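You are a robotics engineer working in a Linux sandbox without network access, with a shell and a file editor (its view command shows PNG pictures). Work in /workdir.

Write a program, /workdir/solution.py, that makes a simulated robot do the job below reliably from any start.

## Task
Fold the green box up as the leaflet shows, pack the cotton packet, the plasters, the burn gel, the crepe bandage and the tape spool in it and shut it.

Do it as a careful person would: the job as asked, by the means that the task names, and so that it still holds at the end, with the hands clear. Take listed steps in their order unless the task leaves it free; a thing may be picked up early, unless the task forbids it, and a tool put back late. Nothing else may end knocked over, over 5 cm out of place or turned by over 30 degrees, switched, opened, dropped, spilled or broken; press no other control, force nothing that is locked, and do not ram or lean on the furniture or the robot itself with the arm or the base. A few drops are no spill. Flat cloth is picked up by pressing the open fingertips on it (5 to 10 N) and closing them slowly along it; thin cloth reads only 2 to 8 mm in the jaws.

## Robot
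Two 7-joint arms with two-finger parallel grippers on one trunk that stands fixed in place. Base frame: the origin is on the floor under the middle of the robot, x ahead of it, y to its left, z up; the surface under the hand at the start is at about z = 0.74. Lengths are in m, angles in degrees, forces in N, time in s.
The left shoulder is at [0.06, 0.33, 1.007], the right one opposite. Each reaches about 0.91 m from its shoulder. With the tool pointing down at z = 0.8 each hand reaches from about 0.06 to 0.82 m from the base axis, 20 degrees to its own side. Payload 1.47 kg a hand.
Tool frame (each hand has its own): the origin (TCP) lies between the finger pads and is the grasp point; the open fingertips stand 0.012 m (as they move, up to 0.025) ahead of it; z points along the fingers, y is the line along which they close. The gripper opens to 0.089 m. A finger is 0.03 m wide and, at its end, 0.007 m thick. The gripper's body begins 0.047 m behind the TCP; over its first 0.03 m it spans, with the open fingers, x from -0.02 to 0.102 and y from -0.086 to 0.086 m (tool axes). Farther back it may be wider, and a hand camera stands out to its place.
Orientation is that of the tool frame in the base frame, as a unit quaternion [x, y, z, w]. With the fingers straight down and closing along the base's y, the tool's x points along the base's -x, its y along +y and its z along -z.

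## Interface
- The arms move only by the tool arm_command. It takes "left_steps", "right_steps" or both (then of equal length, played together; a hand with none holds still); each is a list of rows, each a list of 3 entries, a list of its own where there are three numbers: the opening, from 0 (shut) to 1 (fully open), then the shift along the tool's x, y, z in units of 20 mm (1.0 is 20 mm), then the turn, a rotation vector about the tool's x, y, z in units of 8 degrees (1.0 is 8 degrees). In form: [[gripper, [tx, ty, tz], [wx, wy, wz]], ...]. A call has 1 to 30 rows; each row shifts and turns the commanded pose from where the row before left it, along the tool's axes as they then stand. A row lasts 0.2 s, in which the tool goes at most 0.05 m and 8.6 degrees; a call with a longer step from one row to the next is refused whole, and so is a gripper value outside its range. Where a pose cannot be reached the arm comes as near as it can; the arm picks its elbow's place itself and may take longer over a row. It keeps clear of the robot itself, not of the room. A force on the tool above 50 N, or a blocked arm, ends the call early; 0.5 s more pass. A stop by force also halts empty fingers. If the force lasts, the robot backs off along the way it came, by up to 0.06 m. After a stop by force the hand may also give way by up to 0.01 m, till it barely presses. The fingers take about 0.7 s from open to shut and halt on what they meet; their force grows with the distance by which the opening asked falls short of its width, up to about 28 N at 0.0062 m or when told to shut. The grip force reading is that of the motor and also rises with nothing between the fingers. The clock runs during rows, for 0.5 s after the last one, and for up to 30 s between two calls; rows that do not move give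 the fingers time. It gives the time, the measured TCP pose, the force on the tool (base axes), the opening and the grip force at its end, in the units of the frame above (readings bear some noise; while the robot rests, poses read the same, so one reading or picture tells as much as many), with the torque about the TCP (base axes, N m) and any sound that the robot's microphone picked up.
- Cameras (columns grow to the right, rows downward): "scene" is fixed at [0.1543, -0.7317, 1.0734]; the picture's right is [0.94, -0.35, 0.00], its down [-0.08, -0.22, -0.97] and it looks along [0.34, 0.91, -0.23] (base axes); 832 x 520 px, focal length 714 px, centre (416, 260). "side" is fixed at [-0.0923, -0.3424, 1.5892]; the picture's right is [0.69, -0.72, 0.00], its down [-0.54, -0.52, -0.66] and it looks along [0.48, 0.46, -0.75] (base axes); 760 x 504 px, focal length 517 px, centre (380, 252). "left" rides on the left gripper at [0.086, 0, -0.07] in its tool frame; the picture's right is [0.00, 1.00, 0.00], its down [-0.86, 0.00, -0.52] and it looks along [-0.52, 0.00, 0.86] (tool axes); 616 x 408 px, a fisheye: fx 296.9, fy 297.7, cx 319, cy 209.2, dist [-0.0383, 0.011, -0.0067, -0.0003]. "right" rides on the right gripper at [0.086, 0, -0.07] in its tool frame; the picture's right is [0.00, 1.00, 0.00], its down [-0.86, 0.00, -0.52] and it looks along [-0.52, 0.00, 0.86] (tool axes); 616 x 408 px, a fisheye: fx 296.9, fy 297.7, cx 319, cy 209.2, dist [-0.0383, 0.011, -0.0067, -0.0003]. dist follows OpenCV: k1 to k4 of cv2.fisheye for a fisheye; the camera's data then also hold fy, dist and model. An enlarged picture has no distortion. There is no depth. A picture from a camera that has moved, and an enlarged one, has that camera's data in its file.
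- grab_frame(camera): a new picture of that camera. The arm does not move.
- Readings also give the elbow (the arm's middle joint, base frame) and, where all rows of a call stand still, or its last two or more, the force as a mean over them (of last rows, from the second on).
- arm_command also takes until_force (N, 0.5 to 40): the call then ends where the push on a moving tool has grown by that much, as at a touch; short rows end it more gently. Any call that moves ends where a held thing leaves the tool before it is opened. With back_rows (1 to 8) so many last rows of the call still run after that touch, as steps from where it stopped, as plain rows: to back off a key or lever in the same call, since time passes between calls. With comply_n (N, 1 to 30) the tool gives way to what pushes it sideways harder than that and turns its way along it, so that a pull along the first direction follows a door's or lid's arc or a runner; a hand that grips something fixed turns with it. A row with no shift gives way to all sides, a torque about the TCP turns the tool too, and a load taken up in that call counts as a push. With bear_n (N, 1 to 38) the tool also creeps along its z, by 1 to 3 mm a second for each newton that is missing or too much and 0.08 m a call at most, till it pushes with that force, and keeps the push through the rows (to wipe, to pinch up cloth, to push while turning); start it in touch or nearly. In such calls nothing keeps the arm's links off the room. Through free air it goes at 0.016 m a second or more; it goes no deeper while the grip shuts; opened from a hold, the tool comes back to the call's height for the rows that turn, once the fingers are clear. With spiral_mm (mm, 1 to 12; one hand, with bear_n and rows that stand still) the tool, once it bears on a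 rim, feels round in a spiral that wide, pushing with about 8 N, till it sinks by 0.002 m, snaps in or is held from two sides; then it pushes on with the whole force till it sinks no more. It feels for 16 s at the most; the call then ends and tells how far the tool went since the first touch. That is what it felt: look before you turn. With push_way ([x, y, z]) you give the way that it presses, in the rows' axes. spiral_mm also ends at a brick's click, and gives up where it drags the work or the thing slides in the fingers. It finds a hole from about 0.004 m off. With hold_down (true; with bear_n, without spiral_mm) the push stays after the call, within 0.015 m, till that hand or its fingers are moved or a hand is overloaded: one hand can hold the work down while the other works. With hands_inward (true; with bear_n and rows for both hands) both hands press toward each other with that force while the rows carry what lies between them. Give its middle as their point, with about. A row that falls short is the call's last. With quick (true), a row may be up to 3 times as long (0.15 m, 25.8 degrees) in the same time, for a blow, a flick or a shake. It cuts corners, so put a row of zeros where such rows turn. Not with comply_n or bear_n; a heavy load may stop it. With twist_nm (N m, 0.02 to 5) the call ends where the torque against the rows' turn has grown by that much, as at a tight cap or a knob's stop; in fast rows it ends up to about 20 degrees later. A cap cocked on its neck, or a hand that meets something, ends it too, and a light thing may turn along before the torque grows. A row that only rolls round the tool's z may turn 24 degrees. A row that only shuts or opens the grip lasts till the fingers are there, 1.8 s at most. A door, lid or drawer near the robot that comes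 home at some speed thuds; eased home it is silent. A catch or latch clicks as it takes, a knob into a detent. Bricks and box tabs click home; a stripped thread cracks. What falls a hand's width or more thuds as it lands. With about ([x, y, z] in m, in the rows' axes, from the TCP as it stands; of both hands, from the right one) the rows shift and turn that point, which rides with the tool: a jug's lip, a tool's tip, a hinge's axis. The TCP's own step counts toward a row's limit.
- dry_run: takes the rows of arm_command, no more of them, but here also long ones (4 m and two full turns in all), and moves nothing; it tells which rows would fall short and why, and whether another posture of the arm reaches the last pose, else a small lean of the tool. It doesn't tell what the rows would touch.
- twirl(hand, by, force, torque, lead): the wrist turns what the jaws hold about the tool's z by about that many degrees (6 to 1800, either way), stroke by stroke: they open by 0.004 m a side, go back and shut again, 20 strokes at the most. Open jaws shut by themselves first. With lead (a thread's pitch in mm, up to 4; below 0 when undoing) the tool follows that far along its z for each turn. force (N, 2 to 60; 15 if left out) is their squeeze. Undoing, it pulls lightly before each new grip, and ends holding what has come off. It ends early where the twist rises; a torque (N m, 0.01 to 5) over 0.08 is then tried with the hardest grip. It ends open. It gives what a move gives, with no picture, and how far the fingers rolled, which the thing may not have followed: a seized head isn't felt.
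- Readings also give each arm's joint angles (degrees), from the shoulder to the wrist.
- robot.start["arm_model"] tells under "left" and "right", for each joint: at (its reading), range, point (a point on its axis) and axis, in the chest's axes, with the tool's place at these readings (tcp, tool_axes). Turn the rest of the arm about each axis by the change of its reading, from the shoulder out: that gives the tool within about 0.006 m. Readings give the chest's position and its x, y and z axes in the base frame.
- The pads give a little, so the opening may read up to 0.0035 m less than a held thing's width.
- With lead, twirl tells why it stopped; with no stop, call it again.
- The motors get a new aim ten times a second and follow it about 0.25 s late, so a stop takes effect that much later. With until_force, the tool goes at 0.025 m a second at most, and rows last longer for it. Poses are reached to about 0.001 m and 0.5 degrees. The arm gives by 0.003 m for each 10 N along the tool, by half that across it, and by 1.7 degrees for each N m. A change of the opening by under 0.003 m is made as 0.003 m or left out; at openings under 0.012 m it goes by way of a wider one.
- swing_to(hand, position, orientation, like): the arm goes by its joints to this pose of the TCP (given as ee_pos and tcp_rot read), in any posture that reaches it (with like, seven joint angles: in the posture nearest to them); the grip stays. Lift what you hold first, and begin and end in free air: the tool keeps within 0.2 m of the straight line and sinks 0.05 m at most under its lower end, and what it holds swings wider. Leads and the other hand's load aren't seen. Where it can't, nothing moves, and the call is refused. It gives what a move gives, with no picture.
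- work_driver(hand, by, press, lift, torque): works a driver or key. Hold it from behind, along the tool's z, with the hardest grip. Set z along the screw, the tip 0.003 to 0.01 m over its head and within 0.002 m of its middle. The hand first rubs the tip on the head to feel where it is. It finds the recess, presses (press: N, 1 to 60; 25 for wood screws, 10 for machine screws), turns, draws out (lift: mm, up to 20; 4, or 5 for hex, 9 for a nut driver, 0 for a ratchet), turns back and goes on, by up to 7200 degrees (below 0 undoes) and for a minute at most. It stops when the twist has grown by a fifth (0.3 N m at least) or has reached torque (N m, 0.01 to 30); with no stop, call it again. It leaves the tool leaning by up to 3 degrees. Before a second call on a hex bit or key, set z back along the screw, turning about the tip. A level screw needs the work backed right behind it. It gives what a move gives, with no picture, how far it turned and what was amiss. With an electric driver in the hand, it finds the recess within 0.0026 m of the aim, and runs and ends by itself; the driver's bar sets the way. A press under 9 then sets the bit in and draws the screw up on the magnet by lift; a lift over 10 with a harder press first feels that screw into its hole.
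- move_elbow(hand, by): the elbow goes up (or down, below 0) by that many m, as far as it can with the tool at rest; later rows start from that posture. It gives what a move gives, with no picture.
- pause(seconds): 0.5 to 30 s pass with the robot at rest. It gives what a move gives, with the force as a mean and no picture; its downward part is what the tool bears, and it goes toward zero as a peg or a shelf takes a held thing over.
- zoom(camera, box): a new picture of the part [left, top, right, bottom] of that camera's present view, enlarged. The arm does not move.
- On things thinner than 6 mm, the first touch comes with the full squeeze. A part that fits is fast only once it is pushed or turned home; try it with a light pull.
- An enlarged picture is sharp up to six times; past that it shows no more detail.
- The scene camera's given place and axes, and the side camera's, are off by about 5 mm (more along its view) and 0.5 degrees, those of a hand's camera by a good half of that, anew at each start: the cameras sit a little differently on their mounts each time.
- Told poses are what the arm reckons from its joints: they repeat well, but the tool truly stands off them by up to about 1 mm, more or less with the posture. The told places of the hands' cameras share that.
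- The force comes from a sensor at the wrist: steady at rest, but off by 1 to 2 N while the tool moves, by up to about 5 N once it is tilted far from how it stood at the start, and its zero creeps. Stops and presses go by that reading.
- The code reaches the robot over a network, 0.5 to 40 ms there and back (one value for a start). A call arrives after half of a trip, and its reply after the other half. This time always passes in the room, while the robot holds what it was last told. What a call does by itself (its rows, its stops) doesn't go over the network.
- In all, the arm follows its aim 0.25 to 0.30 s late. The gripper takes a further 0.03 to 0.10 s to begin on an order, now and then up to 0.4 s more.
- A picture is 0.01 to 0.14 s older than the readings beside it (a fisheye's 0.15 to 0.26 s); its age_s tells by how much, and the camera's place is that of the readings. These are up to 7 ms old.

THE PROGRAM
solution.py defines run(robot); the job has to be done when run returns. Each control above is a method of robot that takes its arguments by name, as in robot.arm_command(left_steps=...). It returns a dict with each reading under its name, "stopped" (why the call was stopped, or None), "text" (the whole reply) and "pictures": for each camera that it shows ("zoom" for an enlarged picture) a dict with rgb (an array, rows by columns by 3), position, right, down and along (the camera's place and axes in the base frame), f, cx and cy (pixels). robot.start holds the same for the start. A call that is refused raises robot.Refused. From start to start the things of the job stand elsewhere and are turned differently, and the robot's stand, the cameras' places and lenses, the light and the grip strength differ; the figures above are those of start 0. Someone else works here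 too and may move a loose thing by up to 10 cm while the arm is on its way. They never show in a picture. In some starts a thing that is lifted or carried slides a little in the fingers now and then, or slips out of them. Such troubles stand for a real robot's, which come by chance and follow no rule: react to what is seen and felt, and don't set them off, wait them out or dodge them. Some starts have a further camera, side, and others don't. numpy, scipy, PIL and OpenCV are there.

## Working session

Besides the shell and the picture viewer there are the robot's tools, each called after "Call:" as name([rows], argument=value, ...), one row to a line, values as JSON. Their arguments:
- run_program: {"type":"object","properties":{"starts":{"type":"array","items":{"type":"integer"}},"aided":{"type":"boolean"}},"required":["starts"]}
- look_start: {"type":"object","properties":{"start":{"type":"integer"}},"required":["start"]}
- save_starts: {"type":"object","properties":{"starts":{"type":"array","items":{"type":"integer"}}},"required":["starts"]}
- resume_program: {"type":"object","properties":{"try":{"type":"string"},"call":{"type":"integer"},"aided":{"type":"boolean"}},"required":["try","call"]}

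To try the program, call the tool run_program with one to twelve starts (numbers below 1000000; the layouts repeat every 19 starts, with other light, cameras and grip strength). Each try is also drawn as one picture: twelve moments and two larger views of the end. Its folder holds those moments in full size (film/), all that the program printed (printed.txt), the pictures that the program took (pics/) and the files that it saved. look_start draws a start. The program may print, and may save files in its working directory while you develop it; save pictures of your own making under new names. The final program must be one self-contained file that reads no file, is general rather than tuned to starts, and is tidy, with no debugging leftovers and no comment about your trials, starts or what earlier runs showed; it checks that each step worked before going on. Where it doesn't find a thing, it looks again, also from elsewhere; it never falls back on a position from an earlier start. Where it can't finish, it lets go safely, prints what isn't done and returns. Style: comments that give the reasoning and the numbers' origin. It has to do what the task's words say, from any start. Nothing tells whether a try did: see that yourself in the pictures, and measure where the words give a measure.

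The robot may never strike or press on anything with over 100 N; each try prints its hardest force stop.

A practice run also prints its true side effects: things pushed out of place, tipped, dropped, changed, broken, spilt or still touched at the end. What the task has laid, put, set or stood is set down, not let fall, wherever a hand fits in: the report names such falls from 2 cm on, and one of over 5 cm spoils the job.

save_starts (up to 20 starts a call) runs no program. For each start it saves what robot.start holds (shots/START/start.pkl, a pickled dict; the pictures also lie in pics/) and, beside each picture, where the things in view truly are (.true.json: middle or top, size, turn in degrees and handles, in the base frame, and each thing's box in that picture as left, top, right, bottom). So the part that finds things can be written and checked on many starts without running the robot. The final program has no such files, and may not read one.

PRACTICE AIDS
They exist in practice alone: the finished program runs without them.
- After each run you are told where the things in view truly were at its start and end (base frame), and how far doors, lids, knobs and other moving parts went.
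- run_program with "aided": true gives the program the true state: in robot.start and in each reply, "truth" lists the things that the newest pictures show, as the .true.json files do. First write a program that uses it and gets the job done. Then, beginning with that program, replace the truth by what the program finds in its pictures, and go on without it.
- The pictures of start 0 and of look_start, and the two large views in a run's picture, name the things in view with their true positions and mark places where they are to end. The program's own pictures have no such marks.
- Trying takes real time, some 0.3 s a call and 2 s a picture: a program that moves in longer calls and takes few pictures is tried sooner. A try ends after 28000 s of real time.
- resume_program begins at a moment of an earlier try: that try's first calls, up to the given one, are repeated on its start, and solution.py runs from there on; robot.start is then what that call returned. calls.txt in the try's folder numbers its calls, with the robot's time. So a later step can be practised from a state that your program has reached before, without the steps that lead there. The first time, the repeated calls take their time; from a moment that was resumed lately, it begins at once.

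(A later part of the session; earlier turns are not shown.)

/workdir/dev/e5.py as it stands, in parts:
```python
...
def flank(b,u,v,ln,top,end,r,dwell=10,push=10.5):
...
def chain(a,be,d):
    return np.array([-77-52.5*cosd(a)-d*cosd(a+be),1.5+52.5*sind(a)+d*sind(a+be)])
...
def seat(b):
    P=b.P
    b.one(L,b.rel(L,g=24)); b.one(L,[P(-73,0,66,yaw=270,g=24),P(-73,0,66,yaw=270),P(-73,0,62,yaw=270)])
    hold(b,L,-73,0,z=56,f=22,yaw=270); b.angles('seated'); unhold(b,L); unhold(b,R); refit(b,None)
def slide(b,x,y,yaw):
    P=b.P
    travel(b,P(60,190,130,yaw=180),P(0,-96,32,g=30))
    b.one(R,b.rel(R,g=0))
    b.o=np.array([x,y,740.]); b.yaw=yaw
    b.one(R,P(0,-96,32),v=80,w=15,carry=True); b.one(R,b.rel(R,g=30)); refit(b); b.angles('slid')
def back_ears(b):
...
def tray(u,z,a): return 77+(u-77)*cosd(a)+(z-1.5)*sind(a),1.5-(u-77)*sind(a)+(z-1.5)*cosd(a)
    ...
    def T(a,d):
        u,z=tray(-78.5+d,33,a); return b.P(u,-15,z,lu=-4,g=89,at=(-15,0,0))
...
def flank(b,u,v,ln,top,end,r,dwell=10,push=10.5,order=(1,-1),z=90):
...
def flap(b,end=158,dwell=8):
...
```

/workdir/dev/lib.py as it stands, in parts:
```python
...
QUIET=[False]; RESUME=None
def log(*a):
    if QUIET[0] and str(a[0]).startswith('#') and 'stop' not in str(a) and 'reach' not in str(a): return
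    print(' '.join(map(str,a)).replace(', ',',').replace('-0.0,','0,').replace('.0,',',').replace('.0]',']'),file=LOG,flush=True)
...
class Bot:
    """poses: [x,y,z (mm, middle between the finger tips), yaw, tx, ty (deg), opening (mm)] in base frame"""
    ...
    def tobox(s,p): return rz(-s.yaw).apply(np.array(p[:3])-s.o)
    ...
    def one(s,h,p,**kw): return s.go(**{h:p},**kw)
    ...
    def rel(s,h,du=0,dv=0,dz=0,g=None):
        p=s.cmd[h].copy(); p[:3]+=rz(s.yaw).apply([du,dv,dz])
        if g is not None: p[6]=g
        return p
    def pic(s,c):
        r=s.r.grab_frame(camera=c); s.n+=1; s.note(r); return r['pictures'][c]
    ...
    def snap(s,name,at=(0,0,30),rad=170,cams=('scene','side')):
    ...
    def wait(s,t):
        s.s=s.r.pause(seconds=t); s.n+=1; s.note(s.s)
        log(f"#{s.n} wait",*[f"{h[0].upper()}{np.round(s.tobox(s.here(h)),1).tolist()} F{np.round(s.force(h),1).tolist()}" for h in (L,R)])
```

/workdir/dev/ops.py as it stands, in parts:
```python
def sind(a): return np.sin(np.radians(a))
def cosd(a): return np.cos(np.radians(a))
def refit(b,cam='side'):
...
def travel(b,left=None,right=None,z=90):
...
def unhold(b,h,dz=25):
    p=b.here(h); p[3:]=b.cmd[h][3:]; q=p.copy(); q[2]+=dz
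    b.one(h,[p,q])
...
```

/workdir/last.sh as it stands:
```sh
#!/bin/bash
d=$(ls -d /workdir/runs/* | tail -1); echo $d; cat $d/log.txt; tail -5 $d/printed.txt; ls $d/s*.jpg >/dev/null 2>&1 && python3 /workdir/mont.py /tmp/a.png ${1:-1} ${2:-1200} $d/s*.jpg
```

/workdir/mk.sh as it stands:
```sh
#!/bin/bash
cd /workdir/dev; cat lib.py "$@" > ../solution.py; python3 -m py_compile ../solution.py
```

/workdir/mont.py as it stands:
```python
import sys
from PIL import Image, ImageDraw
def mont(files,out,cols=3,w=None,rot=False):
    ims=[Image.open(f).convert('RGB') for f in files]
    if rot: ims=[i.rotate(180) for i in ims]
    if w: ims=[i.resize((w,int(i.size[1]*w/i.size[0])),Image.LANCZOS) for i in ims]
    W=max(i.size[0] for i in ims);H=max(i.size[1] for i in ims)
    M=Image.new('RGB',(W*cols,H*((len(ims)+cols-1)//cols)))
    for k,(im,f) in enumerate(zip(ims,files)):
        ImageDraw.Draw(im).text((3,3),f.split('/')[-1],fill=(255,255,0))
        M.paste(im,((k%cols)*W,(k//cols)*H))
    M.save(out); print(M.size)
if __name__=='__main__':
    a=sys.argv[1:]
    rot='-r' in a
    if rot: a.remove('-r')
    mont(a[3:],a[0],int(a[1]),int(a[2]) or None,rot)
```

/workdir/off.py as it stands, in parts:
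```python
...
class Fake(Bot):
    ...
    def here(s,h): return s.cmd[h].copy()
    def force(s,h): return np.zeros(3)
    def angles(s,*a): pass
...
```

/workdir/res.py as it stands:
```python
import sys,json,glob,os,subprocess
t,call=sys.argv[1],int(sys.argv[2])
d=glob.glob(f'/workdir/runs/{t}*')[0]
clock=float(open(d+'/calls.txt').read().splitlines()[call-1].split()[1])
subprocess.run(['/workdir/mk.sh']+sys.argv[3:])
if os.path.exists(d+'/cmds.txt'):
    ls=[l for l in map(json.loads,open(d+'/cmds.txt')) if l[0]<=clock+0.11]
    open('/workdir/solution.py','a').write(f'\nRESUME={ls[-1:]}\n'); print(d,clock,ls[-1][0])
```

View /tmp/a.png

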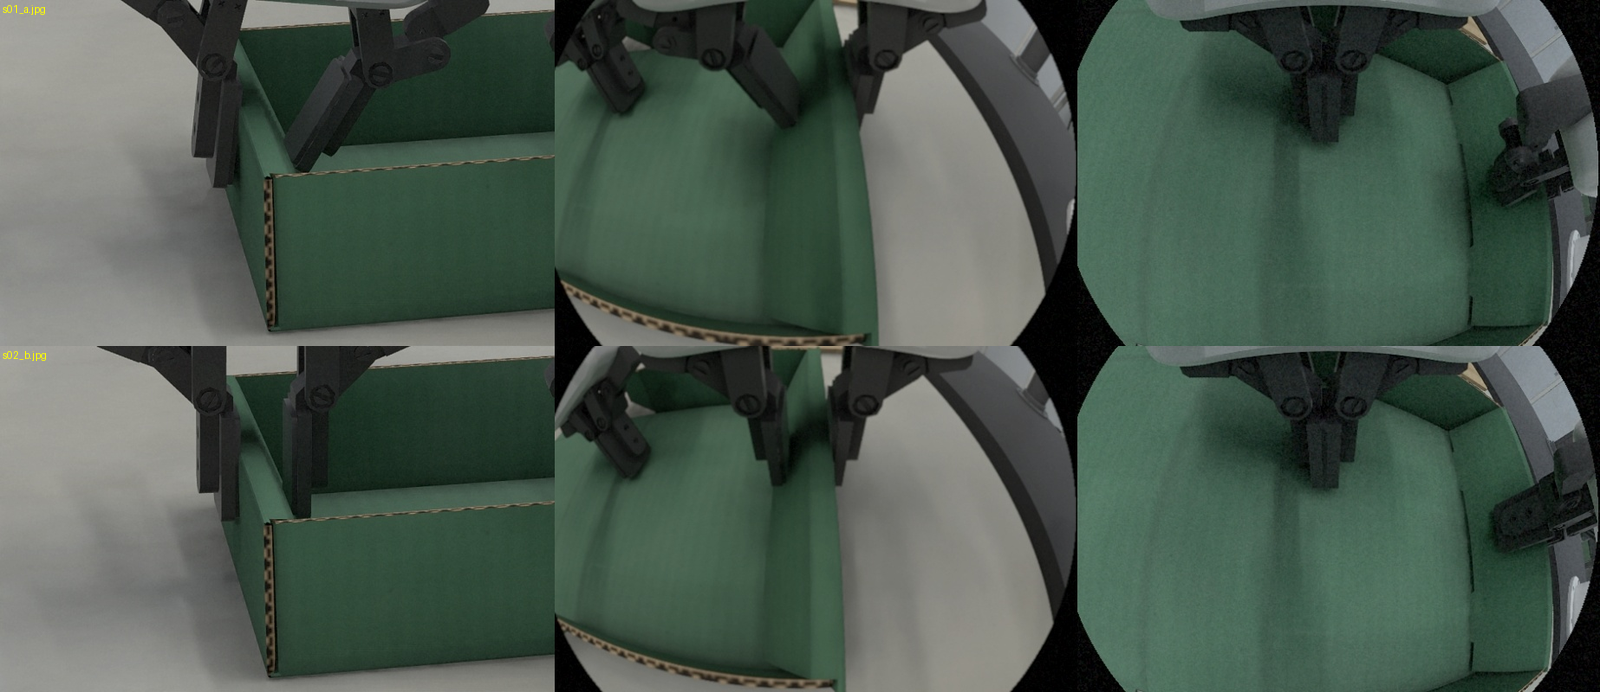

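```bash
cd /workdir && cat > dev/e6.py <<'E'
def roll2(b,d=48):
    P=b.P
    def I(u,z,lean,g): return P(u,0,z,yaw=270,lu=-lean,g=g,at=(0,g/2,0))
    def A(a,be,d,l,g,o=2):
        u,z=chain(a,be,d)+o*np.array([-sind(a+be),-cosd(a+be)]); return I(u-6,z-6*sind(l),l,g)
    b.one(L,[I(-118,88,8,60)],v=80)
    b.one(L,[A(a,be,d,l,g) for a,be,l,g in ((50,56,10,70),(62,68,14,70),(72,80,18,70),(80,90,20,70))],v=40,w=20); b.angles()
    def C(be,r,l):
        u=-69.8+r*cosd(be)+1.5*sind(be); z=53.3-r*sind(be)+1.5*cosd(be)
        return I(u,z,l,max((u+78.5)/cosd(l),(u+78.5)*cosd(l)+(z-54)*sind(l))+1)
    b.one(L,C(0,35,20),v=30); b.angles()
    b.one(L,[C(20,34,14),C(40,33,4)],v=30,w=20); b.angles()
    b.one(L,C(60,32,-6),v=30,w=20); b.angles()
    for u,l,g in ((-68,-5,14),(-70,-2,5),(-72,2,2)):
        b.one(L,P(u,0,b.tobox(b.here(L))[2]+0.5,yaw=270,lu=-l,g=g),v=25,w=15); b.angles()
    b.one(L,P(-72,0,b.tobox(b.here(L))[2],yaw=270,g=20)); b.angles()
    b.one(L,P(-72,0,12,yaw=270,g=20),v=40); b.angles()
    b.one(L,P(-73,0,12,yaw=270,g=2),v=25); b.angles()
E
cat > dev/r.py <<'E'
def run(robot):
    b=Bot(robot); refit(b); b.angles('0'); roll2(b); seat(b)
E
python3 res.py 046 95 ops.py e5.py e6.py r.py
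```

```text
/workdir/runs/046_start0 177.1 177.1
```

Call:
resume_program(try="046_start0", call=95, aided=true)

```text
start 0: the program ran to its end; ended at 204 s after 21 calls; force stops 0; side effects: aid box inner is still touched; picture: runs/049_start0/film.png
truly, at the start (base frame, m): green box middle [0.381, 0.213, 0.741], turned -107.0 degrees; cotton packet middle [0.455, -0.082, 0.761], turned -82.0 degrees; green box inside top [0.383, 0.213, 0.743], turned -107.0 degrees; plasters middle [0.373, -0.172, 0.759], turned -96.0 degrees; burn gel middle [0.265, -0.123, 0.76], turned -86.0 degrees; crepe bandage middle [0.455, -0.178, 0.761], turned -90.0 degrees; tape spool middle [0.358, -0.074, 0.758], turned -90.0 degrees; goods board middle [0.363, -0.124, 0.744], turned -90.0 degrees; green box back wall middle [0.48, 0.183, 0.741], turned to -0.0 degrees (shut 90.0, open 0.0); green box left side middle [0.418, 0.331, 0.741], turned to 0.0 degrees (shut 90.0, open 0.0); green box front wall middle [0.283, 0.244, 0.741], turned to -0.0 degrees (shut 90.0, open 0.0); green box right side middle [0.345, 0.095, 0.741], turned to 0.0 degrees (shut 90.0, open 0.0); green box left back ear middle [0.516, 0.3, 0.741], turned to 0.0 degrees (shut 90.0, open 0.0); green box right back ear middle [0.443, 0.065, 0.741], turned to 0.0 degrees (shut 90.0, open 0.0); green box wall top middle [0.254, 0.253, 0.741], turned to -0.0 degrees (shut 90.0, open 0.0); green box right lid wing middle [0.544, 0.045, 0.741], turned to 0.0 degrees (shut 90.0, open 0.0)
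truly, at the end (base frame, m): green box middle [0.438, 0.178, 0.741], turned -97.0 degrees; cotton packet middle [0.455, -0.082, 0.761], turned -82.0 degrees; green box inside top [0.44, 0.178, 0.743], turned -97.0 degrees; plasters middle [0.373, -0.172, 0.759], turned -96.0 degrees; burn gel middle [0.265, -0.123, 0.76], turned -86.0 degrees; crepe bandage middle [0.455, -0.178, 0.761], turned -90.0 degrees; tape spool middle [0.358, -0.074, 0.758], turned -90.0 degrees; green box inner wall middle [0.351, 0.189, 0.804], turned to 36.6 degrees (shut 90.0, open 0.0); green box back wall middle [0.541, 0.165, 0.742], turned to 0.1 degrees (shut 90.0, open 0.0); green box wall top middle [0.329, 0.192, 0.785], turned to 57.1 degrees (shut 90.0, open 0.0); green box front wall middle [0.345, 0.19, 0.762], turned to 49.5 degrees (shut 90.0, open 0.0); green box right back ear middle [0.521, 0.055, 0.768], turned to -31.4 degrees (shut 90.0, open 0.0); green box right side middle [0.426, 0.083, 0.768], turned to 91.3 degrees (shut 90.0, open 0.0); green box left front ear middle [0.374, 0.253, 0.767], turned to 89.1 degrees (shut 90.0, open 0.0); green box right front ear middle [0.356, 0.121, 0.767], turned to 88.7 degrees (shut 90.0, open 0.0); green box left side middle [0.45, 0.273, 0.768], turned to 91.3 degrees (shut 90.0, open 0.0)
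truly, parts that move: green box back wall turns from 90 (shut) to 0 (open) degrees: -0 at the start, -0 to 0.2 on the way, 0.1 at the end; green box left side turns from 90 (shut) to 0 (open) degrees: 0 at the start, 0 to 156.4 on the way, 91.3 at the end; green box front wall turns from 90 (shut) to 0 (open) degrees: -0 at the start, -0 to 90.5 on the way, 49.5 at the end; green box right side turns from 90 (shut) to 0 (open) degrees: 0 at the start, 0 to 154.9 on the way, 91.3 at the end; green box left back ear turns from 90 (shut) to 0 (open) degrees: 0 at the start, -63.9 to 0 on the way, -34.9 at the end; green box right back ear turns from 90 (shut) to 0 (open) degrees: 0 at the start, -58.8 to 0 on the way, -31.4 at the end; green box wall top turns from 90 (shut) to 0 (open) degrees: -0 at the start, -0 to 99 on the way, 57.1 at the end; green box right lid wing turns from 90 (shut) to 0 (open) degrees: 0 at the start, 0 to 0 on the way, 0 at the end
```

```bash
cd /workdir && ./last.sh 1 1600
```

```text
/workdir/runs/049_start0
frame [440,177.6,740] -7.8
   == 0 box [0,0,1] -0.2 0 FW=48 IW=2 LFE=89 LS=92 RBE=-31 RFE=89 RS=92 WT=52
#2  t=178.3 L[-148.3,-0.2,83] F[-0.1,0,-0.5] g60.0/0.0 R[55.7,-25.5,5.2] F[2.1,0.5,25.3] g0.0/22.4  
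#3  t=181.4 L[-78.3,-0.2,49.9] F[-0.8,0.3,1.2] g69.6/0.4  
   ==  box [0,0,1] -0.2 0 FW=77 IW=7 WT=87
#4  t=182.8 L[-57.6,0.1,46.7] F[-1.8,0.3,1.4] g48.0/2.4  
   ==  box [0,0,1] -0.2 0 FW=86 IW=7 WT=88
#5  t=184.3 L[-60,-0.6,35.8] F[-0.3,1.4,7] g35.1/2.5 err[1.5,-0.6,3.8,0.7]  
   ==  box [0,0,1] -0.2 0 FW=90 IW=22 WT=99
#6  t=186.5 L[-65,-0.7,30.7] F[0.9,0.5,1.3] g30.3/1.1 R[55,-25.4,6.5] F[-0.5,-1.2,3.5] g0.0/22.7 stopped in row 3 (left hand): the held thing left the tool 
CLEARANCE  11
#7  t=187.6 L[-66.4,-0.6,29.1] F[2,0.9,3.9] g30.0/0.8 R[55.3,-25.3,5.4] F[0.9,-2,27.9] g0.0/22.7 err[6.2,5.2,19.2,1]  
   ==  box [0,0,1] -0.2 0 IW=47 WT=98
#8  t=189.0 L[-68.8,-0.4,29] F[-3.5,-0.7,1.3] g20.7/26.8  
   ==  box [0,0,2] -0.2 0 IW=62 LFE=92 RFE=92 WT=96
#9  t=189.9 L[-69.4,-0.5,29.4] F[1.9,0.5,0.5] g18.9/21.5  
   ==  box [0,0,1] -0.2 0 IW=64 LFE=90 RFE=90 WT=95
#10  t=190.9 L[-69.9,-0.3,30.1] F[5.1,0.4,1.2] g17.7/18.8 err[2.1,-0.3,0.1,0.3]  
   ==  box [0,0,1] -0.2 0 FW=89 IW=65
#11  t=192.2 L[-70.3,-0.2,30.6] F[4.9,0.1,0] g20.7/2.7 err[1.7,-0.2,0.5,0.2]  
   ==  box [0,0,1] -0.2 0 IW=60
#12  t=193.8 L[-67.7,-1,18] F[2.6,1.6,13.2] g22.5/7.7 err[4.3,-1,6,1]  
   ==  box [0,0,1] -0.2 0 IW=63 WT=97
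#13  t=195.1 L[-67.9,-0.9,18.5] F[3.7,1.2,12.2] g21.9/25.3 err[5.1,-0.9,6.5,1.1]  
   ==  box [0,0,1] -0.2 0 IW=66 WT=95
#14  t=197.2 L[-68.9,-1.2,15.3] F[6,0.5,4] g24.9/2.9 err[4.1,-1.2,3.3,0.7]  
#15  t=199.2 L[-73.4,0.2,61.8] F[0.5,0.4,1.2] g0.0/23.2  
hold left 19 [-73,0.3,55.2] [-3.4,0.8,25.6]
   == seated box [-2,0,1] 0.8 0 FW=50 IW=47 LFE=94 LS=91 RBE=-31 RFE=94 RS=91 WT=73
#20  t=203.3 L[-73.8,0.9,79.5] F[0.2,0.2,0.2] g0.0/22.7  
#21  t=204.4 R[54.7,-25.2,28.7] F[0.3,-0.1,1.3] g0.0/22.5 err[0.5,-0.4,-1.7,0.1]  
frame [438,178,740] -7.3
```

```bash
cd /workdir && python3 - <<'E'
s=open('dev/e6.py').read()
i=s.index("    b.one(L,C(0,35,20)")
s=s[:i]+'''    b.one(L,C(-2,44,20),v=30); b.angles()
    b.one(L,[C(20,44,14),C(40,43,4),C(62,43,-6)],v=30,w=20); b.angles()
    z=b.tobox(b.here(L))[2]
    for u,l in ((-66,-6),(-68,-3),(-71,0),(-73,3)):
        b.one(L,P(u,0,z,yaw=270,lu=-l,g=0),v=25,w=15); b.angles()
'''
open('dev/e6.py','w').write(s)
E
python3 res.py 046 95 ops.py e5.py e6.py r.py
```

```text
/workdir/runs/046_start0 177.1 177.1
```

Call:
resume_program(try="046_start0", call=95, aided=true)

```text
start 0: the program ran to its end; ended at 199 s after 17 calls; force stops 0; side effects: none; picture: runs/050_start0/film.png
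truly, at the start (base frame, m): green box middle [0.381, 0.213, 0.741], turned -107.0 degrees; cotton packet middle [0.455, -0.082, 0.761], turned -82.0 degrees; green box inside top [0.383, 0.213, 0.743], turned -107.0 degrees; plasters middle [0.373, -0.172, 0.759], turned -96.0 degrees; burn gel middle [0.265, -0.123, 0.76], turned -86.0 degrees; crepe bandage middle [0.455, -0.178, 0.761], turned -90.0 degrees; tape spool middle [0.358, -0.074, 0.758], turned -90.0 degrees; goods board middle [0.363, -0.124, 0.744], turned -90.0 degrees; green box back wall middle [0.48, 0.183, 0.741], turned to -0.0 degrees (shut 90.0, open 0.0); green box left side middle [0.418, 0.331, 0.741], turned to 0.0 degrees (shut 90.0, open 0.0); green box front wall middle [0.283, 0.244, 0.741], turned to -0.0 degrees (shut 90.0, open 0.0); green box right side middle [0.345, 0.095, 0.741], turned to 0.0 degrees (shut 90.0, open 0.0); green box left back ear middle [0.516, 0.3, 0.741], turned to 0.0 degrees (shut 90.0, open 0.0); green box right back ear middle [0.443, 0.065, 0.741], turned to 0.0 degrees (shut 90.0, open 0.0); green box wall top middle [0.254, 0.253, 0.741], turned to -0.0 degrees (shut 90.0, open 0.0); green box right lid wing middle [0.544, 0.045, 0.741], turned to 0.0 degrees (shut 90.0, open 0.0)
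truly, at the end (base frame, m): green box middle [0.44, 0.178, 0.741], turned -98.0 degrees; cotton packet middle [0.455, -0.082, 0.761], turned -82.0 degrees; green box inside top [0.442, 0.177, 0.743], turned -98.0 degrees; plasters middle [0.373, -0.172, 0.759], turned -96.0 degrees; burn gel middle [0.265, -0.123, 0.76], turned -86.0 degrees; crepe bandage middle [0.455, -0.178, 0.761], turned -90.0 degrees; tape spool middle [0.358, -0.074, 0.758], turned -90.0 degrees; green box wall top middle [0.367, 0.188, 0.796], turned to 69.5 degrees (shut 90.0, open 0.0); green box back wall middle [0.542, 0.164, 0.742], turned to 0.1 degrees (shut 90.0, open 0.0); green box inner wall middle [0.371, 0.187, 0.771], turned to 109.0 degrees (shut 90.0, open 0.0); green box front wall middle [0.364, 0.188, 0.768], turned to 89.8 degrees (shut 90.0, open 0.0); green box right back ear middle [0.522, 0.054, 0.768], turned to -31.4 degrees (shut 90.0, open 0.0); green box right side middle [0.427, 0.083, 0.768], turned to 91.4 degrees (shut 90.0, open 0.0); green box right front ear middle [0.358, 0.122, 0.767], turned to 89.6 degrees (shut 90.0, open 0.0); green box left front ear middle [0.376, 0.254, 0.767], turned to 89.6 degrees (shut 90.0, open 0.0); green box left side middle [0.453, 0.273, 0.768], turned to 91.4 degrees (shut 90.0, open 0.0)
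truly, parts that move: green box back wall turns from 90 (shut) to 0 (open) degrees: -0 at the start, -0 to 0.1 on the way, 0.1 at the end; green box left side turns from 90 (shut) to 0 (open) degrees: 0 at the start, 0 to 91.9 on the way, 91.4 at the end; green box front wall turns from 90 (shut) to 0 (open) degrees: -0 at the start, -0 to 90.6 on the way, 89.8 at the end; green box right side turns from 90 (shut) to 0 (open) degrees: 0 at the start, 0 to 91.9 on the way, 91.4 at the end; green box left back ear turns from 90 (shut) to 0 (open) degrees: 0 at the start, 0 to 0 on the way, 0 at the end; green box right back ear turns from 90 (shut) to 0 (open) degrees: 0 at the start, -31.4 to 0 on the way, -31.4 at the end; green box wall top turns from 90 (shut) to 0 (open) degrees: -0 at the start, -0 to 98.5 on the way, 69.5 at the end; green box right lid wing turns from 90 (shut) to 0 (open) degrees: 0 at the start, 0 to 0 on the way, 0 at the end
```

```bash
cd /workdir && ./last.sh 1 1600
```

```text
/workdir/runs/050_start0
frame [440,177.6,740] -7.8
   == 0 box [0,0,1] -0.2 0 FW=48 IW=2 LFE=89 LS=92 RBE=-31 RFE=89 RS=92 WT=52
#2  t=178.2 L[-148,0.4,83.1] F[-0.3,0.3,-0.1] g60.0/0.0 R[55.7,-25.5,5.2] F[2.5,0.3,24.9] g0.0/22.8  
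#3  t=181.3 L[-78,-0.4,49.2] F[-0.6,0.7,1.4] g69.6/0.1  
   ==  box [0,0,1] -0.2 0 FW=77 IW=7 WT=87
#4  t=182.9 L[-53.6,0.2,46.4] F[-1.1,0.5,1.2] g57.3/0.6  
   ==  box [0,0,1] -0.2 0 FW=85
CLEARANCE  10
#5  t=185.7 L[-63.3,-0.3,20.1] F[1.8,1.1,2.4] g36.0/2.0 R[55,-25.5,6.6] F[-1,-1.1,3.5] g0.0/22.6 stopped in row 9 (left hand): the held thing left the tool 
CLEARANCE  8
#6  t=186.8 L[-65.9,-0.3,18.5] F[2.1,0.9,3.4] g35.7/1.3 R[55,-25.4,5.2] F[1,-1.7,27.4] g0.0/22.8 err[6,5.1,18.9,0.8]  
   ==  box [-1,0,1] -0.2 0 FW=90 IW=50 WT=98
#7  t=187.8 L[-70.9,0,18.2] F[-11,1.6,8] g19.5/27.0 err[-4.9,0,-0.4,0.8]  
   ==  box [0,0,1] -0.2 0 IW=94 LFE=92 RFE=92 WT=74
#8  t=188.8 L[-73.1,0.3,18] F[-10.4,1.6,7.2] g10.5/27.6 err[-5.1,0.3,-0.5,0.5]  
   ==  box [0,0,1] -0.2 0 IW=111 LFE=90 RFE=90 WT=69
#9  t=189.7 L[-73.3,0.3,18] F[-3,1.9,2.6] g9.3/27.9 err[-2.3,0.3,-0.6,0.4]  
   ==  box [0,0,1] -0.2 0 
#10  t=190.8 L[-73,0.2,18.1] F[4.7,0.4,-0.2] g9.6/28.2 err[0,0.2,-0.4,1.5]  
   ==  box [0,0,1] -0.2 0 
#11  t=192.1 L[-73.7,0.1,17.6] F[0,0.4,-0.1] g24.3/0.0  
#12  t=194.1 L[-73.9,-0.5,61.6] F[0.1,0.4,0] g0.0/20.2  
hold left 15 [-72.2,-0.1,57.4] [0,1.8,20]
   == seated box [0,0,1] -0.2 0 FW=90 IW=109 LFE=90 LS=91 RBE=-31 RFE=90 RS=91 WT=70
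#16  t=197.5 L[-73.1,0,81.3] F[0,0.5,-0.7] g0.0/20.6  
#17  t=198.6 R[56.7,-25.8,28.5] F[0.2,0.3,0.8] g0.0/22.6 err[0.8,-0.5,-1.5,0.2]  
frame [440,177.6,740] -7.8
```

```bash
cd /workdir && grep -l -i "click" runs/*/log.txt runs/*/printed.txt; for f in $(grep -l -i "click" runs/*/log.txt); do grep -B7 -A3 -i -m1 click $f | cut -c1-200; done; cat runs/050_start0/calls.txt | tail -8
```

```text
runs/042_start0/log.txt
runs/043_start0/log.txt
runs/044_start0/log.txt
hold left 6 [-7.7,33.2,7.2] [-2,-0.3,20.1]
CLEARANCE  10
   ==  box [1,0,1] 0.4 0 FW=90 IW=99 LFE=90 LS=91 RBE=167 RFE=90 RS=91 WT=80
CLEARANCE  9
   == rel box [1,0,1] 0.4 0 FW=90 IW=99 LFE=90 LS=91 RBE=92 RFE=90? RS=91 WT=80
frame [424,206.6,740] -14.3
   ==  box [0,0,2] 0.3 0 LBE=-38
   SOUND 12 heard: click,click
hold right 15 [-74.2,0.2,55.3] [0.4,-1.6,19.1]
   == seated box [0,0,2] 0.3 0 FW=90 IW=92 LBE=-38 LFE=90 LS=91 RBE=91? RFE=90 RS=91 WT=88
   ==  box [0,0,2] 0.3 0 LBE=166
frame [423.6,206.8,740] -14.2
   SOUND 4 heard: click,click
hold left 5 [-72.6,1.3,55.6] [-1.6,-1.4,15.9]
   == seated box [0,0,1] 0.2 0 FW=90 IW=96 LFE=90 LS=91 RBE=-34 RS=91 WT=83
frame [422.6,206,740] -14.1
frame [423.6,206.8,740] -14.2
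   SOUND 4 heard: click,click
hold left 7 [-73.1,1,55.6] [0.2,-1.4,15.2]
   == seated box [0,0,1] 0.2 0 FW=90 IW=94 LFE=90 LS=91 RBE=-34 RS=91 WT=85
frame [423,206.2,740] -14.4
105 190.8 s arm_command
106 192.1 s arm_command
107 194.1 s arm_command
108 195.1 s arm_command
109 195.8 s arm_command
110 196.6 s arm_command
111 197.5 s arm_command
112 198.6 s arm_command
```

```bash
cd /workdir && cat > dev/r.py <<'E'
def run(robot):
    b=Bot(robot); refit(b); P=b.P
    def A(): log('     ',[b.T['green box '+n]['now'] for n in ('front wall','wall top','inner wall')])
    A()
    b.one(L,b.rel(L,g=24)); A(); b.one(L,[P(-73,0,66,yaw=270,g=24),P(-73,0,66,yaw=270),P(-73,0,62,yaw=270)]); A()
    b.snap('a',at=(-70,-50,20),rad=60,cams=('scene',L,R))
    for z in (56,53,50,47,45):
        b.one(L,P(-73,0,z,yaw=270),v=30); A()
    b.snap('b',at=(-70,-50,20),rad=60,cams=('scene',L,R))
    unhold(b,L); A()
E
python3 res.py 050 105 ops.py e5.py e6.py r.py
```

```text
/workdir/runs/050_start0 190.8 190.8
```

Call:
resume_program(try="050_start0", call=105, aided=true)

```text
start 0: the program ran to its end; ended at 200 s after 16 calls; force stops 0; side effects: aid box is still touched; picture: runs/051_start0/film.png
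truly, at the start (base frame, m): green box middle [0.381, 0.213, 0.741], turned -107.0 degrees; cotton packet middle [0.455, -0.082, 0.761], turned -82.0 degrees; green box inside top [0.383, 0.213, 0.743], turned -107.0 degrees; plasters middle [0.373, -0.172, 0.759], turned -96.0 degrees; burn gel middle [0.265, -0.123, 0.76], turned -86.0 degrees; crepe bandage middle [0.455, -0.178, 0.761], turned -90.0 degrees; tape spool middle [0.358, -0.074, 0.758], turned -90.0 degrees; goods board middle [0.363, -0.124, 0.744], turned -90.0 degrees; green box back wall middle [0.48, 0.183, 0.741], turned to -0.0 degrees (shut 90.0, open 0.0); green box left side middle [0.418, 0.331, 0.741], turned to 0.0 degrees (shut 90.0, open 0.0); green box front wall middle [0.283, 0.244, 0.741], turned to -0.0 degrees (shut 90.0, open 0.0); green box right side middle [0.345, 0.095, 0.741], turned to 0.0 degrees (shut 90.0, open 0.0); green box left back ear middle [0.516, 0.3, 0.741], turned to 0.0 degrees (shut 90.0, open 0.0); green box right back ear middle [0.443, 0.065, 0.741], turned to 0.0 degrees (shut 90.0, open 0.0); green box wall top middle [0.254, 0.253, 0.741], turned to -0.0 degrees (shut 90.0, open 0.0); green box right lid wing middle [0.544, 0.045, 0.741], turned to 0.0 degrees (shut 90.0, open 0.0)
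truly, at the end (base frame, m): green box middle [0.44, 0.178, 0.741], turned -98.0 degrees; cotton packet middle [0.455, -0.082, 0.761], turned -82.0 degrees; green box inside top [0.442, 0.178, 0.743], turned -98.0 degrees; plasters middle [0.373, -0.172, 0.759], turned -96.0 degrees; burn gel middle [0.265, -0.123, 0.76], turned -86.0 degrees; crepe bandage middle [0.455, -0.178, 0.761], turned -90.0 degrees; tape spool middle [0.358, -0.074, 0.758], turned -90.0 degrees; green box wall top middle [0.367, 0.188, 0.795], turned to 89.8 degrees (shut 90.0, open 0.0); green box back wall middle [0.543, 0.164, 0.742], turned to 0.1 degrees (shut 90.0, open 0.0); green box inner wall middle [0.371, 0.188, 0.768], turned to 89.4 degrees (shut 90.0, open 0.0); green box front wall middle [0.364, 0.189, 0.768], turned to 89.5 degrees (shut 90.0, open 0.0); green box right back ear middle [0.522, 0.054, 0.768], turned to -31.4 degrees (shut 90.0, open 0.0); green box right side middle [0.427, 0.083, 0.768], turned to 91.4 degrees (shut 90.0, open 0.0); green box right front ear middle [0.358, 0.122, 0.767], turned to 89.6 degrees (shut 90.0, open 0.0); green box left front ear middle [0.377, 0.254, 0.767], turned to 89.6 degrees (shut 90.0, open 0.0); green box left side middle [0.453, 0.273, 0.768], turned to 91.4 degrees (shut 90.0, open 0.0)
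truly, parts that move: green box back wall turns from 90 (shut) to 0 (open) degrees: -0 at the start, -0 to 0.1 on the way, 0.1 at the end; green box left side turns from 90 (shut) to 0 (open) degrees: 0 at the start, 0 to 91.9 on the way, 91.4 at the end; green box front wall turns from 90 (shut) to 0 (open) degrees: -0 at the start, -0 to 90.6 on the way, 89.5 at the end; green box right side turns from 90 (shut) to 0 (open) degrees: 0 at the start, 0 to 91.9 on the way, 91.4 at the end; green box left back ear turns from 90 (shut) to 0 (open) degrees: 0 at the start, 0 to 0 on the way, 0 at the end; green box right back ear turns from 90 (shut) to 0 (open) degrees: 0 at the start, -31.4 to 0 on the way, -31.4 at the end; green box wall top turns from 90 (shut) to 0 (open) degrees: -0 at the start, -0 to 98.5 on the way, 89.8 at the end; green box right lid wing turns from 90 (shut) to 0 (open) degrees: 0 at the start, 0 to 0 on the way, 0 at the end
```

```bash
cd /workdir && ./last.sh 1 1600
```

```text
/workdir/runs/051_start0
frame [440.2,178,740] -8.1
      [90,68.6,111.3]
#2  t=192.2 L[-73.7,-1,17.7] F[0.1,0.3,-0.2] g24.3/0.0 R[56,-25.3,5] F[1.8,-1.3,27.4] g0.0/22.8  
      [89.7,76,103]
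#3  t=194.2 L[-73.1,-0.4,61.3] F[-0.1,0.5,0] g0.0/19.9  
      [89.6,76.9,102.1]
   == a box [0,0,1] 0.1 0 FW=90 IW=102 LFE=90 LS=91 RBE=-31 RFE=90 RS=91 WT=77
#8  t=195.2 L[-73.6,-0.4,56.6] F[0.3,1,2] g0.0/20.2  
      [89.6,80.1,99]
#9  t=196.1 L[-72.4,-0.4,56.1] F[-2.1,2.1,9.4] g0.0/20.5 err[0.6,-0.4,3.1,0.2]  {'heard': 'click,click'}
   SOUND 9 heard: click,click
      [90.5,80.7,98.5]
#10  t=196.8 L[-72.3,-0.4,55.8] F[-3.4,2.7,15.3] g0.0/22.3 err[0.7,-0.4,5.8,0.2]  
      [90.5,82.5,96.7]
#11  t=197.6 L[-72.4,-0.3,55.4] F[-5.8,3.3,20.8] g0.0/21.9 err[0.6,-0.3,8.4,0.2]  
      [90.5,87.2,92]
#12  t=198.3 L[-72.2,-0.2,55.2] F[-8,4.1,25.6] g0.0/22.0 err[0.8,-0.2,10.2,0.2]  
      [90.6,89.7,89.5]
   == b box [0,0,1] 0.1 0 FW=91 IW=90 LFE=91 LS=91 RBE=-31 RFE=91 RS=91 WT=90
#16  t=199.5 L[-72.7,-0.6,79.3] F[0.1,0.7,-0.4] g0.0/20.8  
      [89.5,89.8,89.4]
(1600, 692)
```

```bash
cd /workdir && cat > dev/e6.py <<'E'
def roll(b,d=48):
    P=b.P
    def I(u,z,lean,g): return P(u,0,z,yaw=270,lu=-lean,g=g,at=(0,g/2,0))
    def A(a,be,d,l,g,o=2):
        u,z=chain(a,be,d)+o*np.array([-sind(a+be),-cosd(a+be)]); return I(u-6,z-6*sind(l),l,g)
    b.one(L,[b.rel(L,dz=25),I(-146,110,0,20),I(-160,60,0,20),I(-160,30,0,20)])
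    b.one(L,[A(a,55,4,l,20) for a,l in ((45,3),(60,6),(75,10),(86,10))],v=50); b.angles()
    b.wait(4)
    b.one(L,[I(-128,52,8,20),I(-122,68,8,40),I(-118,88,8,60)],v=80)
    b.one(L,[A(a,be,d,l,g) for a,be,l,g in ((50,56,10,70),(62,68,14,70),(72,80,18,70),(80,90,20,70))],v=40,w=20); b.angles()
    def C(be,r,l):
        u=-69.8+r*cosd(be)+1.5*sind(be); z=53.3-r*sind(be)+1.5*cosd(be)
        return I(u,z,l,max((u+78.5)/cosd(l),(u+78.5)*cosd(l)+(z-54)*sind(l))+1)
    b.one(L,[C(-2,44,20),C(20,44,14),C(40,43,4),C(62,43,-6)],v=30,w=20); b.angles()
def tuck(b):
    z=b.tobox(b.here(L))[2]
    for u,l in ((-68,-6),(-71,-3),(-73,0)):
        b.one(L,b.P(u,0,z,yaw=270,lu=-l,g=0),v=25,w=15); b.angles()
    log('tuck width',b.s['left_grip_width'])
def seat(b):
    P=b.P
    u,_,z=b.tobox(b.here(L)); u+=b.force(L)[0]*0.1
    b.one(L,[P(u-3.5,0,z,yaw=270,g=4),P(u-6.5,0,z,yaw=270,g=15)],v=15); b.angles()
    b.one(L,P(u-6.5,0,z-7,yaw=270,g=15),v=20); b.angles()
    b.one(L,P(u,0,z-3,yaw=270,g=26)); b.angles()
    b.one(L,[P(u,0,66,yaw=270,g=26),P(u,0,66,yaw=270),P(u,0,62,yaw=270)])
    b.one(L,P(u+2,0,44,yaw=270),v=30); b.angles('seated'); unhold(b,L); unhold(b,R); refit(b,None)
def tray_up(b):
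    def T(a,d):
        u,z=tray(-78.5+d,33,a); return b.P(u,-45,z,lu=-4,lv=-15*min(1,a/60),g=89,at=(-15,0,0))
    travel(b,None,T(0,-10))
    for a in (0,10,30,50,70,89):
        b.one(R,[T(max(a-10,0),4),T(a,4)],v=60); b.angles()
    b.wait(8)
    b.one(R,[T(80,2),T(70,1),T(60,0),T(52,-2),T(52,-25)],v=60); b.angles('up')
E
cat > dev/r.py <<'E'
def run(robot):
    b=Bot(robot); refit(b); P=b.P
    seat(b); QUIET[0]=True
    slide(b,265,195,-2); back_ears(b); QUIET[0]=False; tray_up(b); b.snap('up',at=(120,0,60),rad=250)
E
python3 res.py 050 104 ops.py e5.py e6.py r.py; python3 off.py 440 178 -8
```

```text
/workdir/runs/050_start0 189.7 189.7
```

Call:
resume_program(try="050_start0", call=104, aided=true)

```text
start 0: the program ran to its end; ended at 259 s after 41 calls; force stops 0; side effects: aid box lid is still touched; picture: runs/052_start0/film.png
truly, at the start (base frame, m): green box middle [0.381, 0.213, 0.741], turned -107.0 degrees; cotton packet middle [0.455, -0.082, 0.761], turned -82.0 degrees; green box inside top [0.383, 0.213, 0.743], turned -107.0 degrees; plasters middle [0.373, -0.172, 0.759], turned -96.0 degrees; burn gel middle [0.265, -0.123, 0.76], turned -86.0 degrees; crepe bandage middle [0.455, -0.178, 0.761], turned -90.0 degrees; tape spool middle [0.358, -0.074, 0.758], turned -90.0 degrees; goods board middle [0.363, -0.124, 0.744], turned -90.0 degrees; green box back wall middle [0.48, 0.183, 0.741], turned to -0.0 degrees (shut 90.0, open 0.0); green box left side middle [0.418, 0.331, 0.741], turned to 0.0 degrees (shut 90.0, open 0.0); green box front wall middle [0.283, 0.244, 0.741], turned to -0.0 degrees (shut 90.0, open 0.0); green box right side middle [0.345, 0.095, 0.741], turned to 0.0 degrees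 (shut 90.0, open 0.0); green box left back ear middle [0.516, 0.3, 0.741], turned to 0.0 degrees (shut 90.0, open 0.0); green box right back ear middle [0.443, 0.065, 0.741], turned to 0.0 degrees (shut 90.0, open 0.0); green box wall top middle [0.254, 0.253, 0.741], turned to -0.0 degrees (shut 90.0, open 0.0); green box right lid wing middle [0.544, 0.045, 0.741], turned to 0.0 degrees (shut 90.0, open 0.0)
truly, at the end (base frame, m): green box middle [0.287, 0.196, 0.792], turned -92.0 degrees; cotton packet middle [0.455, -0.082, 0.761], turned -82.0 degrees; green box inside top [0.289, 0.196, 0.792], turned -92.0 degrees; plasters middle [0.373, -0.172, 0.759], turned -96.0 degrees; burn gel middle [0.265, -0.123, 0.76], turned -86.0 degrees; crepe bandage middle [0.455, -0.178, 0.761], turned -90.0 degrees; tape spool middle [0.358, -0.074, 0.758], turned -90.0 degrees; green box right front ear middle [0.247, 0.13, 0.861], turned to 89.6 degrees (shut 90.0, open 0.0); green box wall top middle [0.267, 0.196, 0.881], turned to 92.0 degrees (shut 90.0, open 0.0); green box lid middle [0.468, 0.19, 0.741], turned to 0.0 degrees (shut 90.0, open 0.0); green box left lid wing middle [0.475, 0.302, 0.742], turned to 0.1 degrees (shut 90.0, open 0.0); green box front wall middle [0.247, 0.197, 0.864], turned to 89.5 degrees (shut 90.0, open 0.0); green box inner wall middle [0.252, 0.197, 0.859], turned to 87.3 degrees (shut 90.0, open 0.0); green box lid flap middle [0.562, 0.187, 0.741], turned to 0.0 degrees (shut 90.0, open 0.0); green box left back ear middle [0.361, 0.26, 0.763], turned to 88.6 degrees (shut 90.0, open 0.0); green box back wall middle [0.371, 0.193, 0.741], turned to 41.7 degrees (shut 90.0, open 0.0)
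truly, parts that move: green box back wall turns from 90 (shut) to 0 (open) degrees: -0 at the start, -0.4 to 41.7 on the way, 41.7 at the end; green box left side turns from 90 (shut) to 0 (open) degrees: 0 at the start, 0 to 91.9 on the way, 91.4 at the end; green box front wall turns from 90 (shut) to 0 (open) degrees: -0 at the start, -0 to 90.6 on the way, 89.5 at the end; green box right side turns from 90 (shut) to 0 (open) degrees: 0 at the start, 0 to 91.9 on the way, 90.6 at the end; green box left back ear turns from 90 (shut) to 0 (open) degrees: 0 at the start, -34.9 to 164.8 on the way, 88.6 at the end; green box right back ear turns from 90 (shut) to 0 (open) degrees: 0 at the start, -31.4 to 166.7 on the way, 90.5 at the end; green box wall top turns from 90 (shut) to 0 (open) degrees: -0 at the start, -0 to 98.5 on the way, 92 at the end; green box right lid wing turns from 90 (shut) to 0 (open) degrees: 0 at the start, 0 to 0.2 on the way, 0.2 at the end
```

```bash
cd /workdir && ./last.sh 1 1200
```

```text
/workdir/runs/052_start0
frame [440.2,178,740] -8.1
#2  t=191.5 L[-77.5,-0.4,18] F[5.6,1.8,-1] g16.5/2.8 err[2.5,-0.4,-0.1,0.3] R[55.8,-25.3,5] F[1.4,-1.5,27.6] g0.0/22.0  
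   ==  box [0,0,1] 0.1 0 FW=90 IW=103 LFE=90 LS=91 RBE=-31 RFE=90 RS=91 WT=77
#3  t=192.4 L[-77.2,-0.9,12.9] F[4.2,0.6,2.1] g15.9/1.5 err[2.7,-0.9,1.8,0.5]  {'heard': 'click,click'}
   SOUND 3 heard: click,click
   ==  box [0,0,1] 0.1 0 IW=100 WT=80
#4  t=193.7 L[-74.3,0.2,14.6] F[0.2,0.4,-0.5] g26.1/0.1  
   ==  box [0,0,1] 0.1 0 IW=99
#5  t=195.8 L[-73.5,-0.3,61.1] F[0.1,0.4,0] g0.0/21.4  
#6  t=197.2 L[-72.3,0.1,55] F[-12.5,5.4,28.8] g0.0/22.3 err[-0.9,0.1,11,0.4]  
   == seated box [0,0,1] 0.1 0 FW=91 IW=87 LFE=91 LS=91 RBE=-31 RFE=91 RS=91 WT=92
#7  t=198.3 L[-72.8,-0.4,79.4] F[0.7,0.4,-0.5] g0.0/21.7  
#8  t=199.4 R[56.4,-25.1,28.7] F[-0.1,0.6,0.5] g0.0/23.1 err[0.7,0.2,-1.4,0.2]  
frame [440,177.6,740] -7.8
frame [264.6,195.1,740] -1.5
   == slid box [0,0,2] -0.5 0 FW=90 IW=87 LBE=-35? LFE=90 LS=91? RBE=-31 RFE=90 RS=91 WT=92
hold right 17 [161.4,-67.8,2.7] [-1.2,-0.7,25.2]
   ==  box [1,2,2] -0.5 0 LBE=165
   == rel box [1,2,2] -0.5 0 FW=90? IW=87? LBE=90 LFE=90? LS=91 RBE=-31 RFE=90? RS=91 WT=92?
frame [265.8,196.3,740] -1.8
hold left 25 [215.3,44.9,7.3] [-2.4,-0.2,25.9]
   ==  box [1,0,2] -0.2 0 RBE=167
   == rel box [1,0,2] -0.2 0 FW=90? IW=87? LBE=90 LFE=90? LS=91? RBE=90 RFE=90 RS=91 WT=92?
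frame [267,196.2,740] -1.7
#30  t=238.6 R[-92.4,-44.6,29.8] F[-4.9,-0.4,0.2] g88.8/0.0 err[-2.9,0.4,-2.2,0.1]  
   ==  box [0,0,2] -0.3 0 FW=90
#31  t=239.9 R[-85.3,-44.2,55.8] F[-7.1,0.2,1.1] g88.8/0.3 err[-3.6,0.8,-2,0.3]  
   ==  box [1,0,14] -0.3 9 LID=1
#32  t=241.7 R[-59.9,-44.5,103.9] F[-10.2,-2.6,6] g89.1/0.3 err[-6.5,0.5,0.4,0.7]  
   ==  box [9,0,37] -0.3 28 LID=0
#33  t=243.4 R[-18.2,-46.5,141.1] F[-12.6,-12.6,17.5] g89.7/2.1 err[-7,-1.6,4.3,2.1]  
   ==  box [26,0,59] -0.3 48 LFE=91 RFE=91
#34  t=245.2 R[40.7,-46.7,161.5] F[-3.7,-11.9,20] g90.0/1.6 err[0.9,-1.8,7.9,1.6]  
   ==  box [53,0,74] -0.3 71 LBE=89
#35  t=247.0 R[92,-47,160.8] F[-3,-11.9,20.3] g89.1/0.0 err[1.1,-2.2,8.3,1.5]  
   ==  box [78,0,78] -0.3 91 FW=90 LBE=91 RFE=90
#36 wait L[214.2,44.9,7.3] F[0.3,-0.5,24.1] R[92.8,-46.8,158.5] F[-1.7,-10.1,16.8]
#37  t=258.7 R[-23.6,-44.7,159.1] F[-0.1,0.3,-0.7] g88.8/0.1 err[0.6,0.2,-3,0.4]  
   == up box [20,0,52] -0.3 42 FW=90 IW=87 LBE=89 LFE=90 LS=91? RBE=90? RFE=90 RS=91? WT=92
   == up box [20,0,52] -0.3 42 FW=90 IW=87 LBE=89 LFE=90 LS=91? RBE=90? RFE=90 RS=91? WT=92
(1200, 386)
```

View /tmp/a.png

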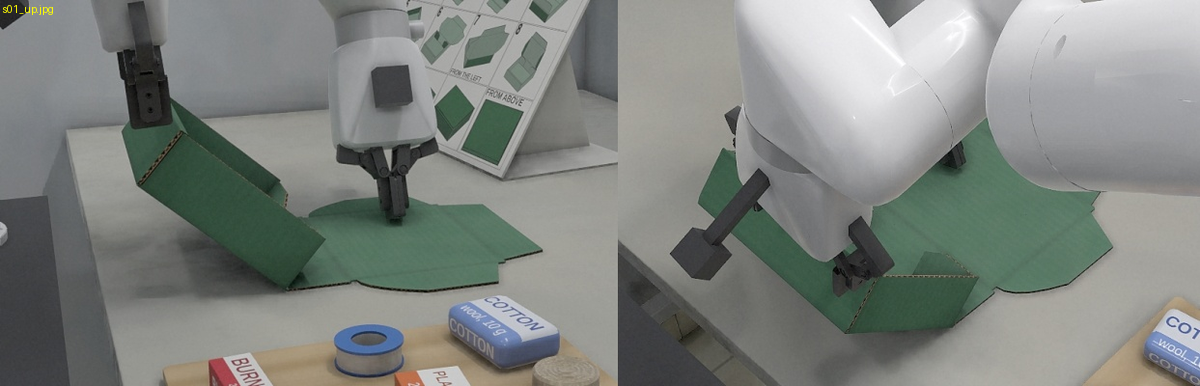

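```bash
cd /workdir && cat > dev/r.py <<'E'
def run(robot):
    b=Bot(robot); b.o=np.array([267,196.2,740]); b.yaw=-2; QUIET[0]=True
    flank(b,215,91.7,46,48,158,36,push=9.5,order=(-1,1),z=180); b.snap('w',at=(120,0,60),rad=250); flap(b); b.snap('f',at=(120,0,60),rad=250)
E
cat >> dev/e6.py <<'E'
def refit(b,cam='side'):
    if cam: b.pic(cam)
    t=b.T['green box']; b.yaw=t['yaw']+90
    piv={'back wall':(77,0),'lid':(129.2,0),'lid flap':(272.8,0)} if t['tilt']>10 else {'back wall':(77,0),'front wall':(-77,0),'left side':(0,96.3),'right side':(0,-96.3)}
    A=[(77-77*cosd(t['tilt']),0)];B=[t['centre'][:2]]
    for n,p in piv.items():
        if 'green box '+n in b.seen: A.append(p);B.append(b.T['green box '+n]['pivot'][:2])
    A=np.array(A)@[1,1j];B=np.array(B)@[1000,1000j]
    r=np.sum((B-B.mean())*np.conj(A-A.mean())) if len(A)>2 else np.exp(1j*np.radians(b.yaw))
    r/=abs(r); o=B.mean()-r*A.mean()
    b.o=np.array([o.real,o.imag,740.]); b.yaw=np.degrees(np.angle(r))
    log('frame',np.round(b.o,1).tolist(),round(b.yaw,1))
E
tail -3 runs/052_start0/calls.txt; python3 res.py 052 143 ops.py e5.py e6.py r.py; python3 off.py 267 196 -2
```

```text
143 258.8 s zoom
144 258.8 s grab_frame
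145 258.9 s zoom
/workdir/runs/052_start0 258.8 258.7
flap:346>lift:31 cl 10 L 487 516 R 541
flap:347>lower:214 cl 11 L 488 515 R 541
```

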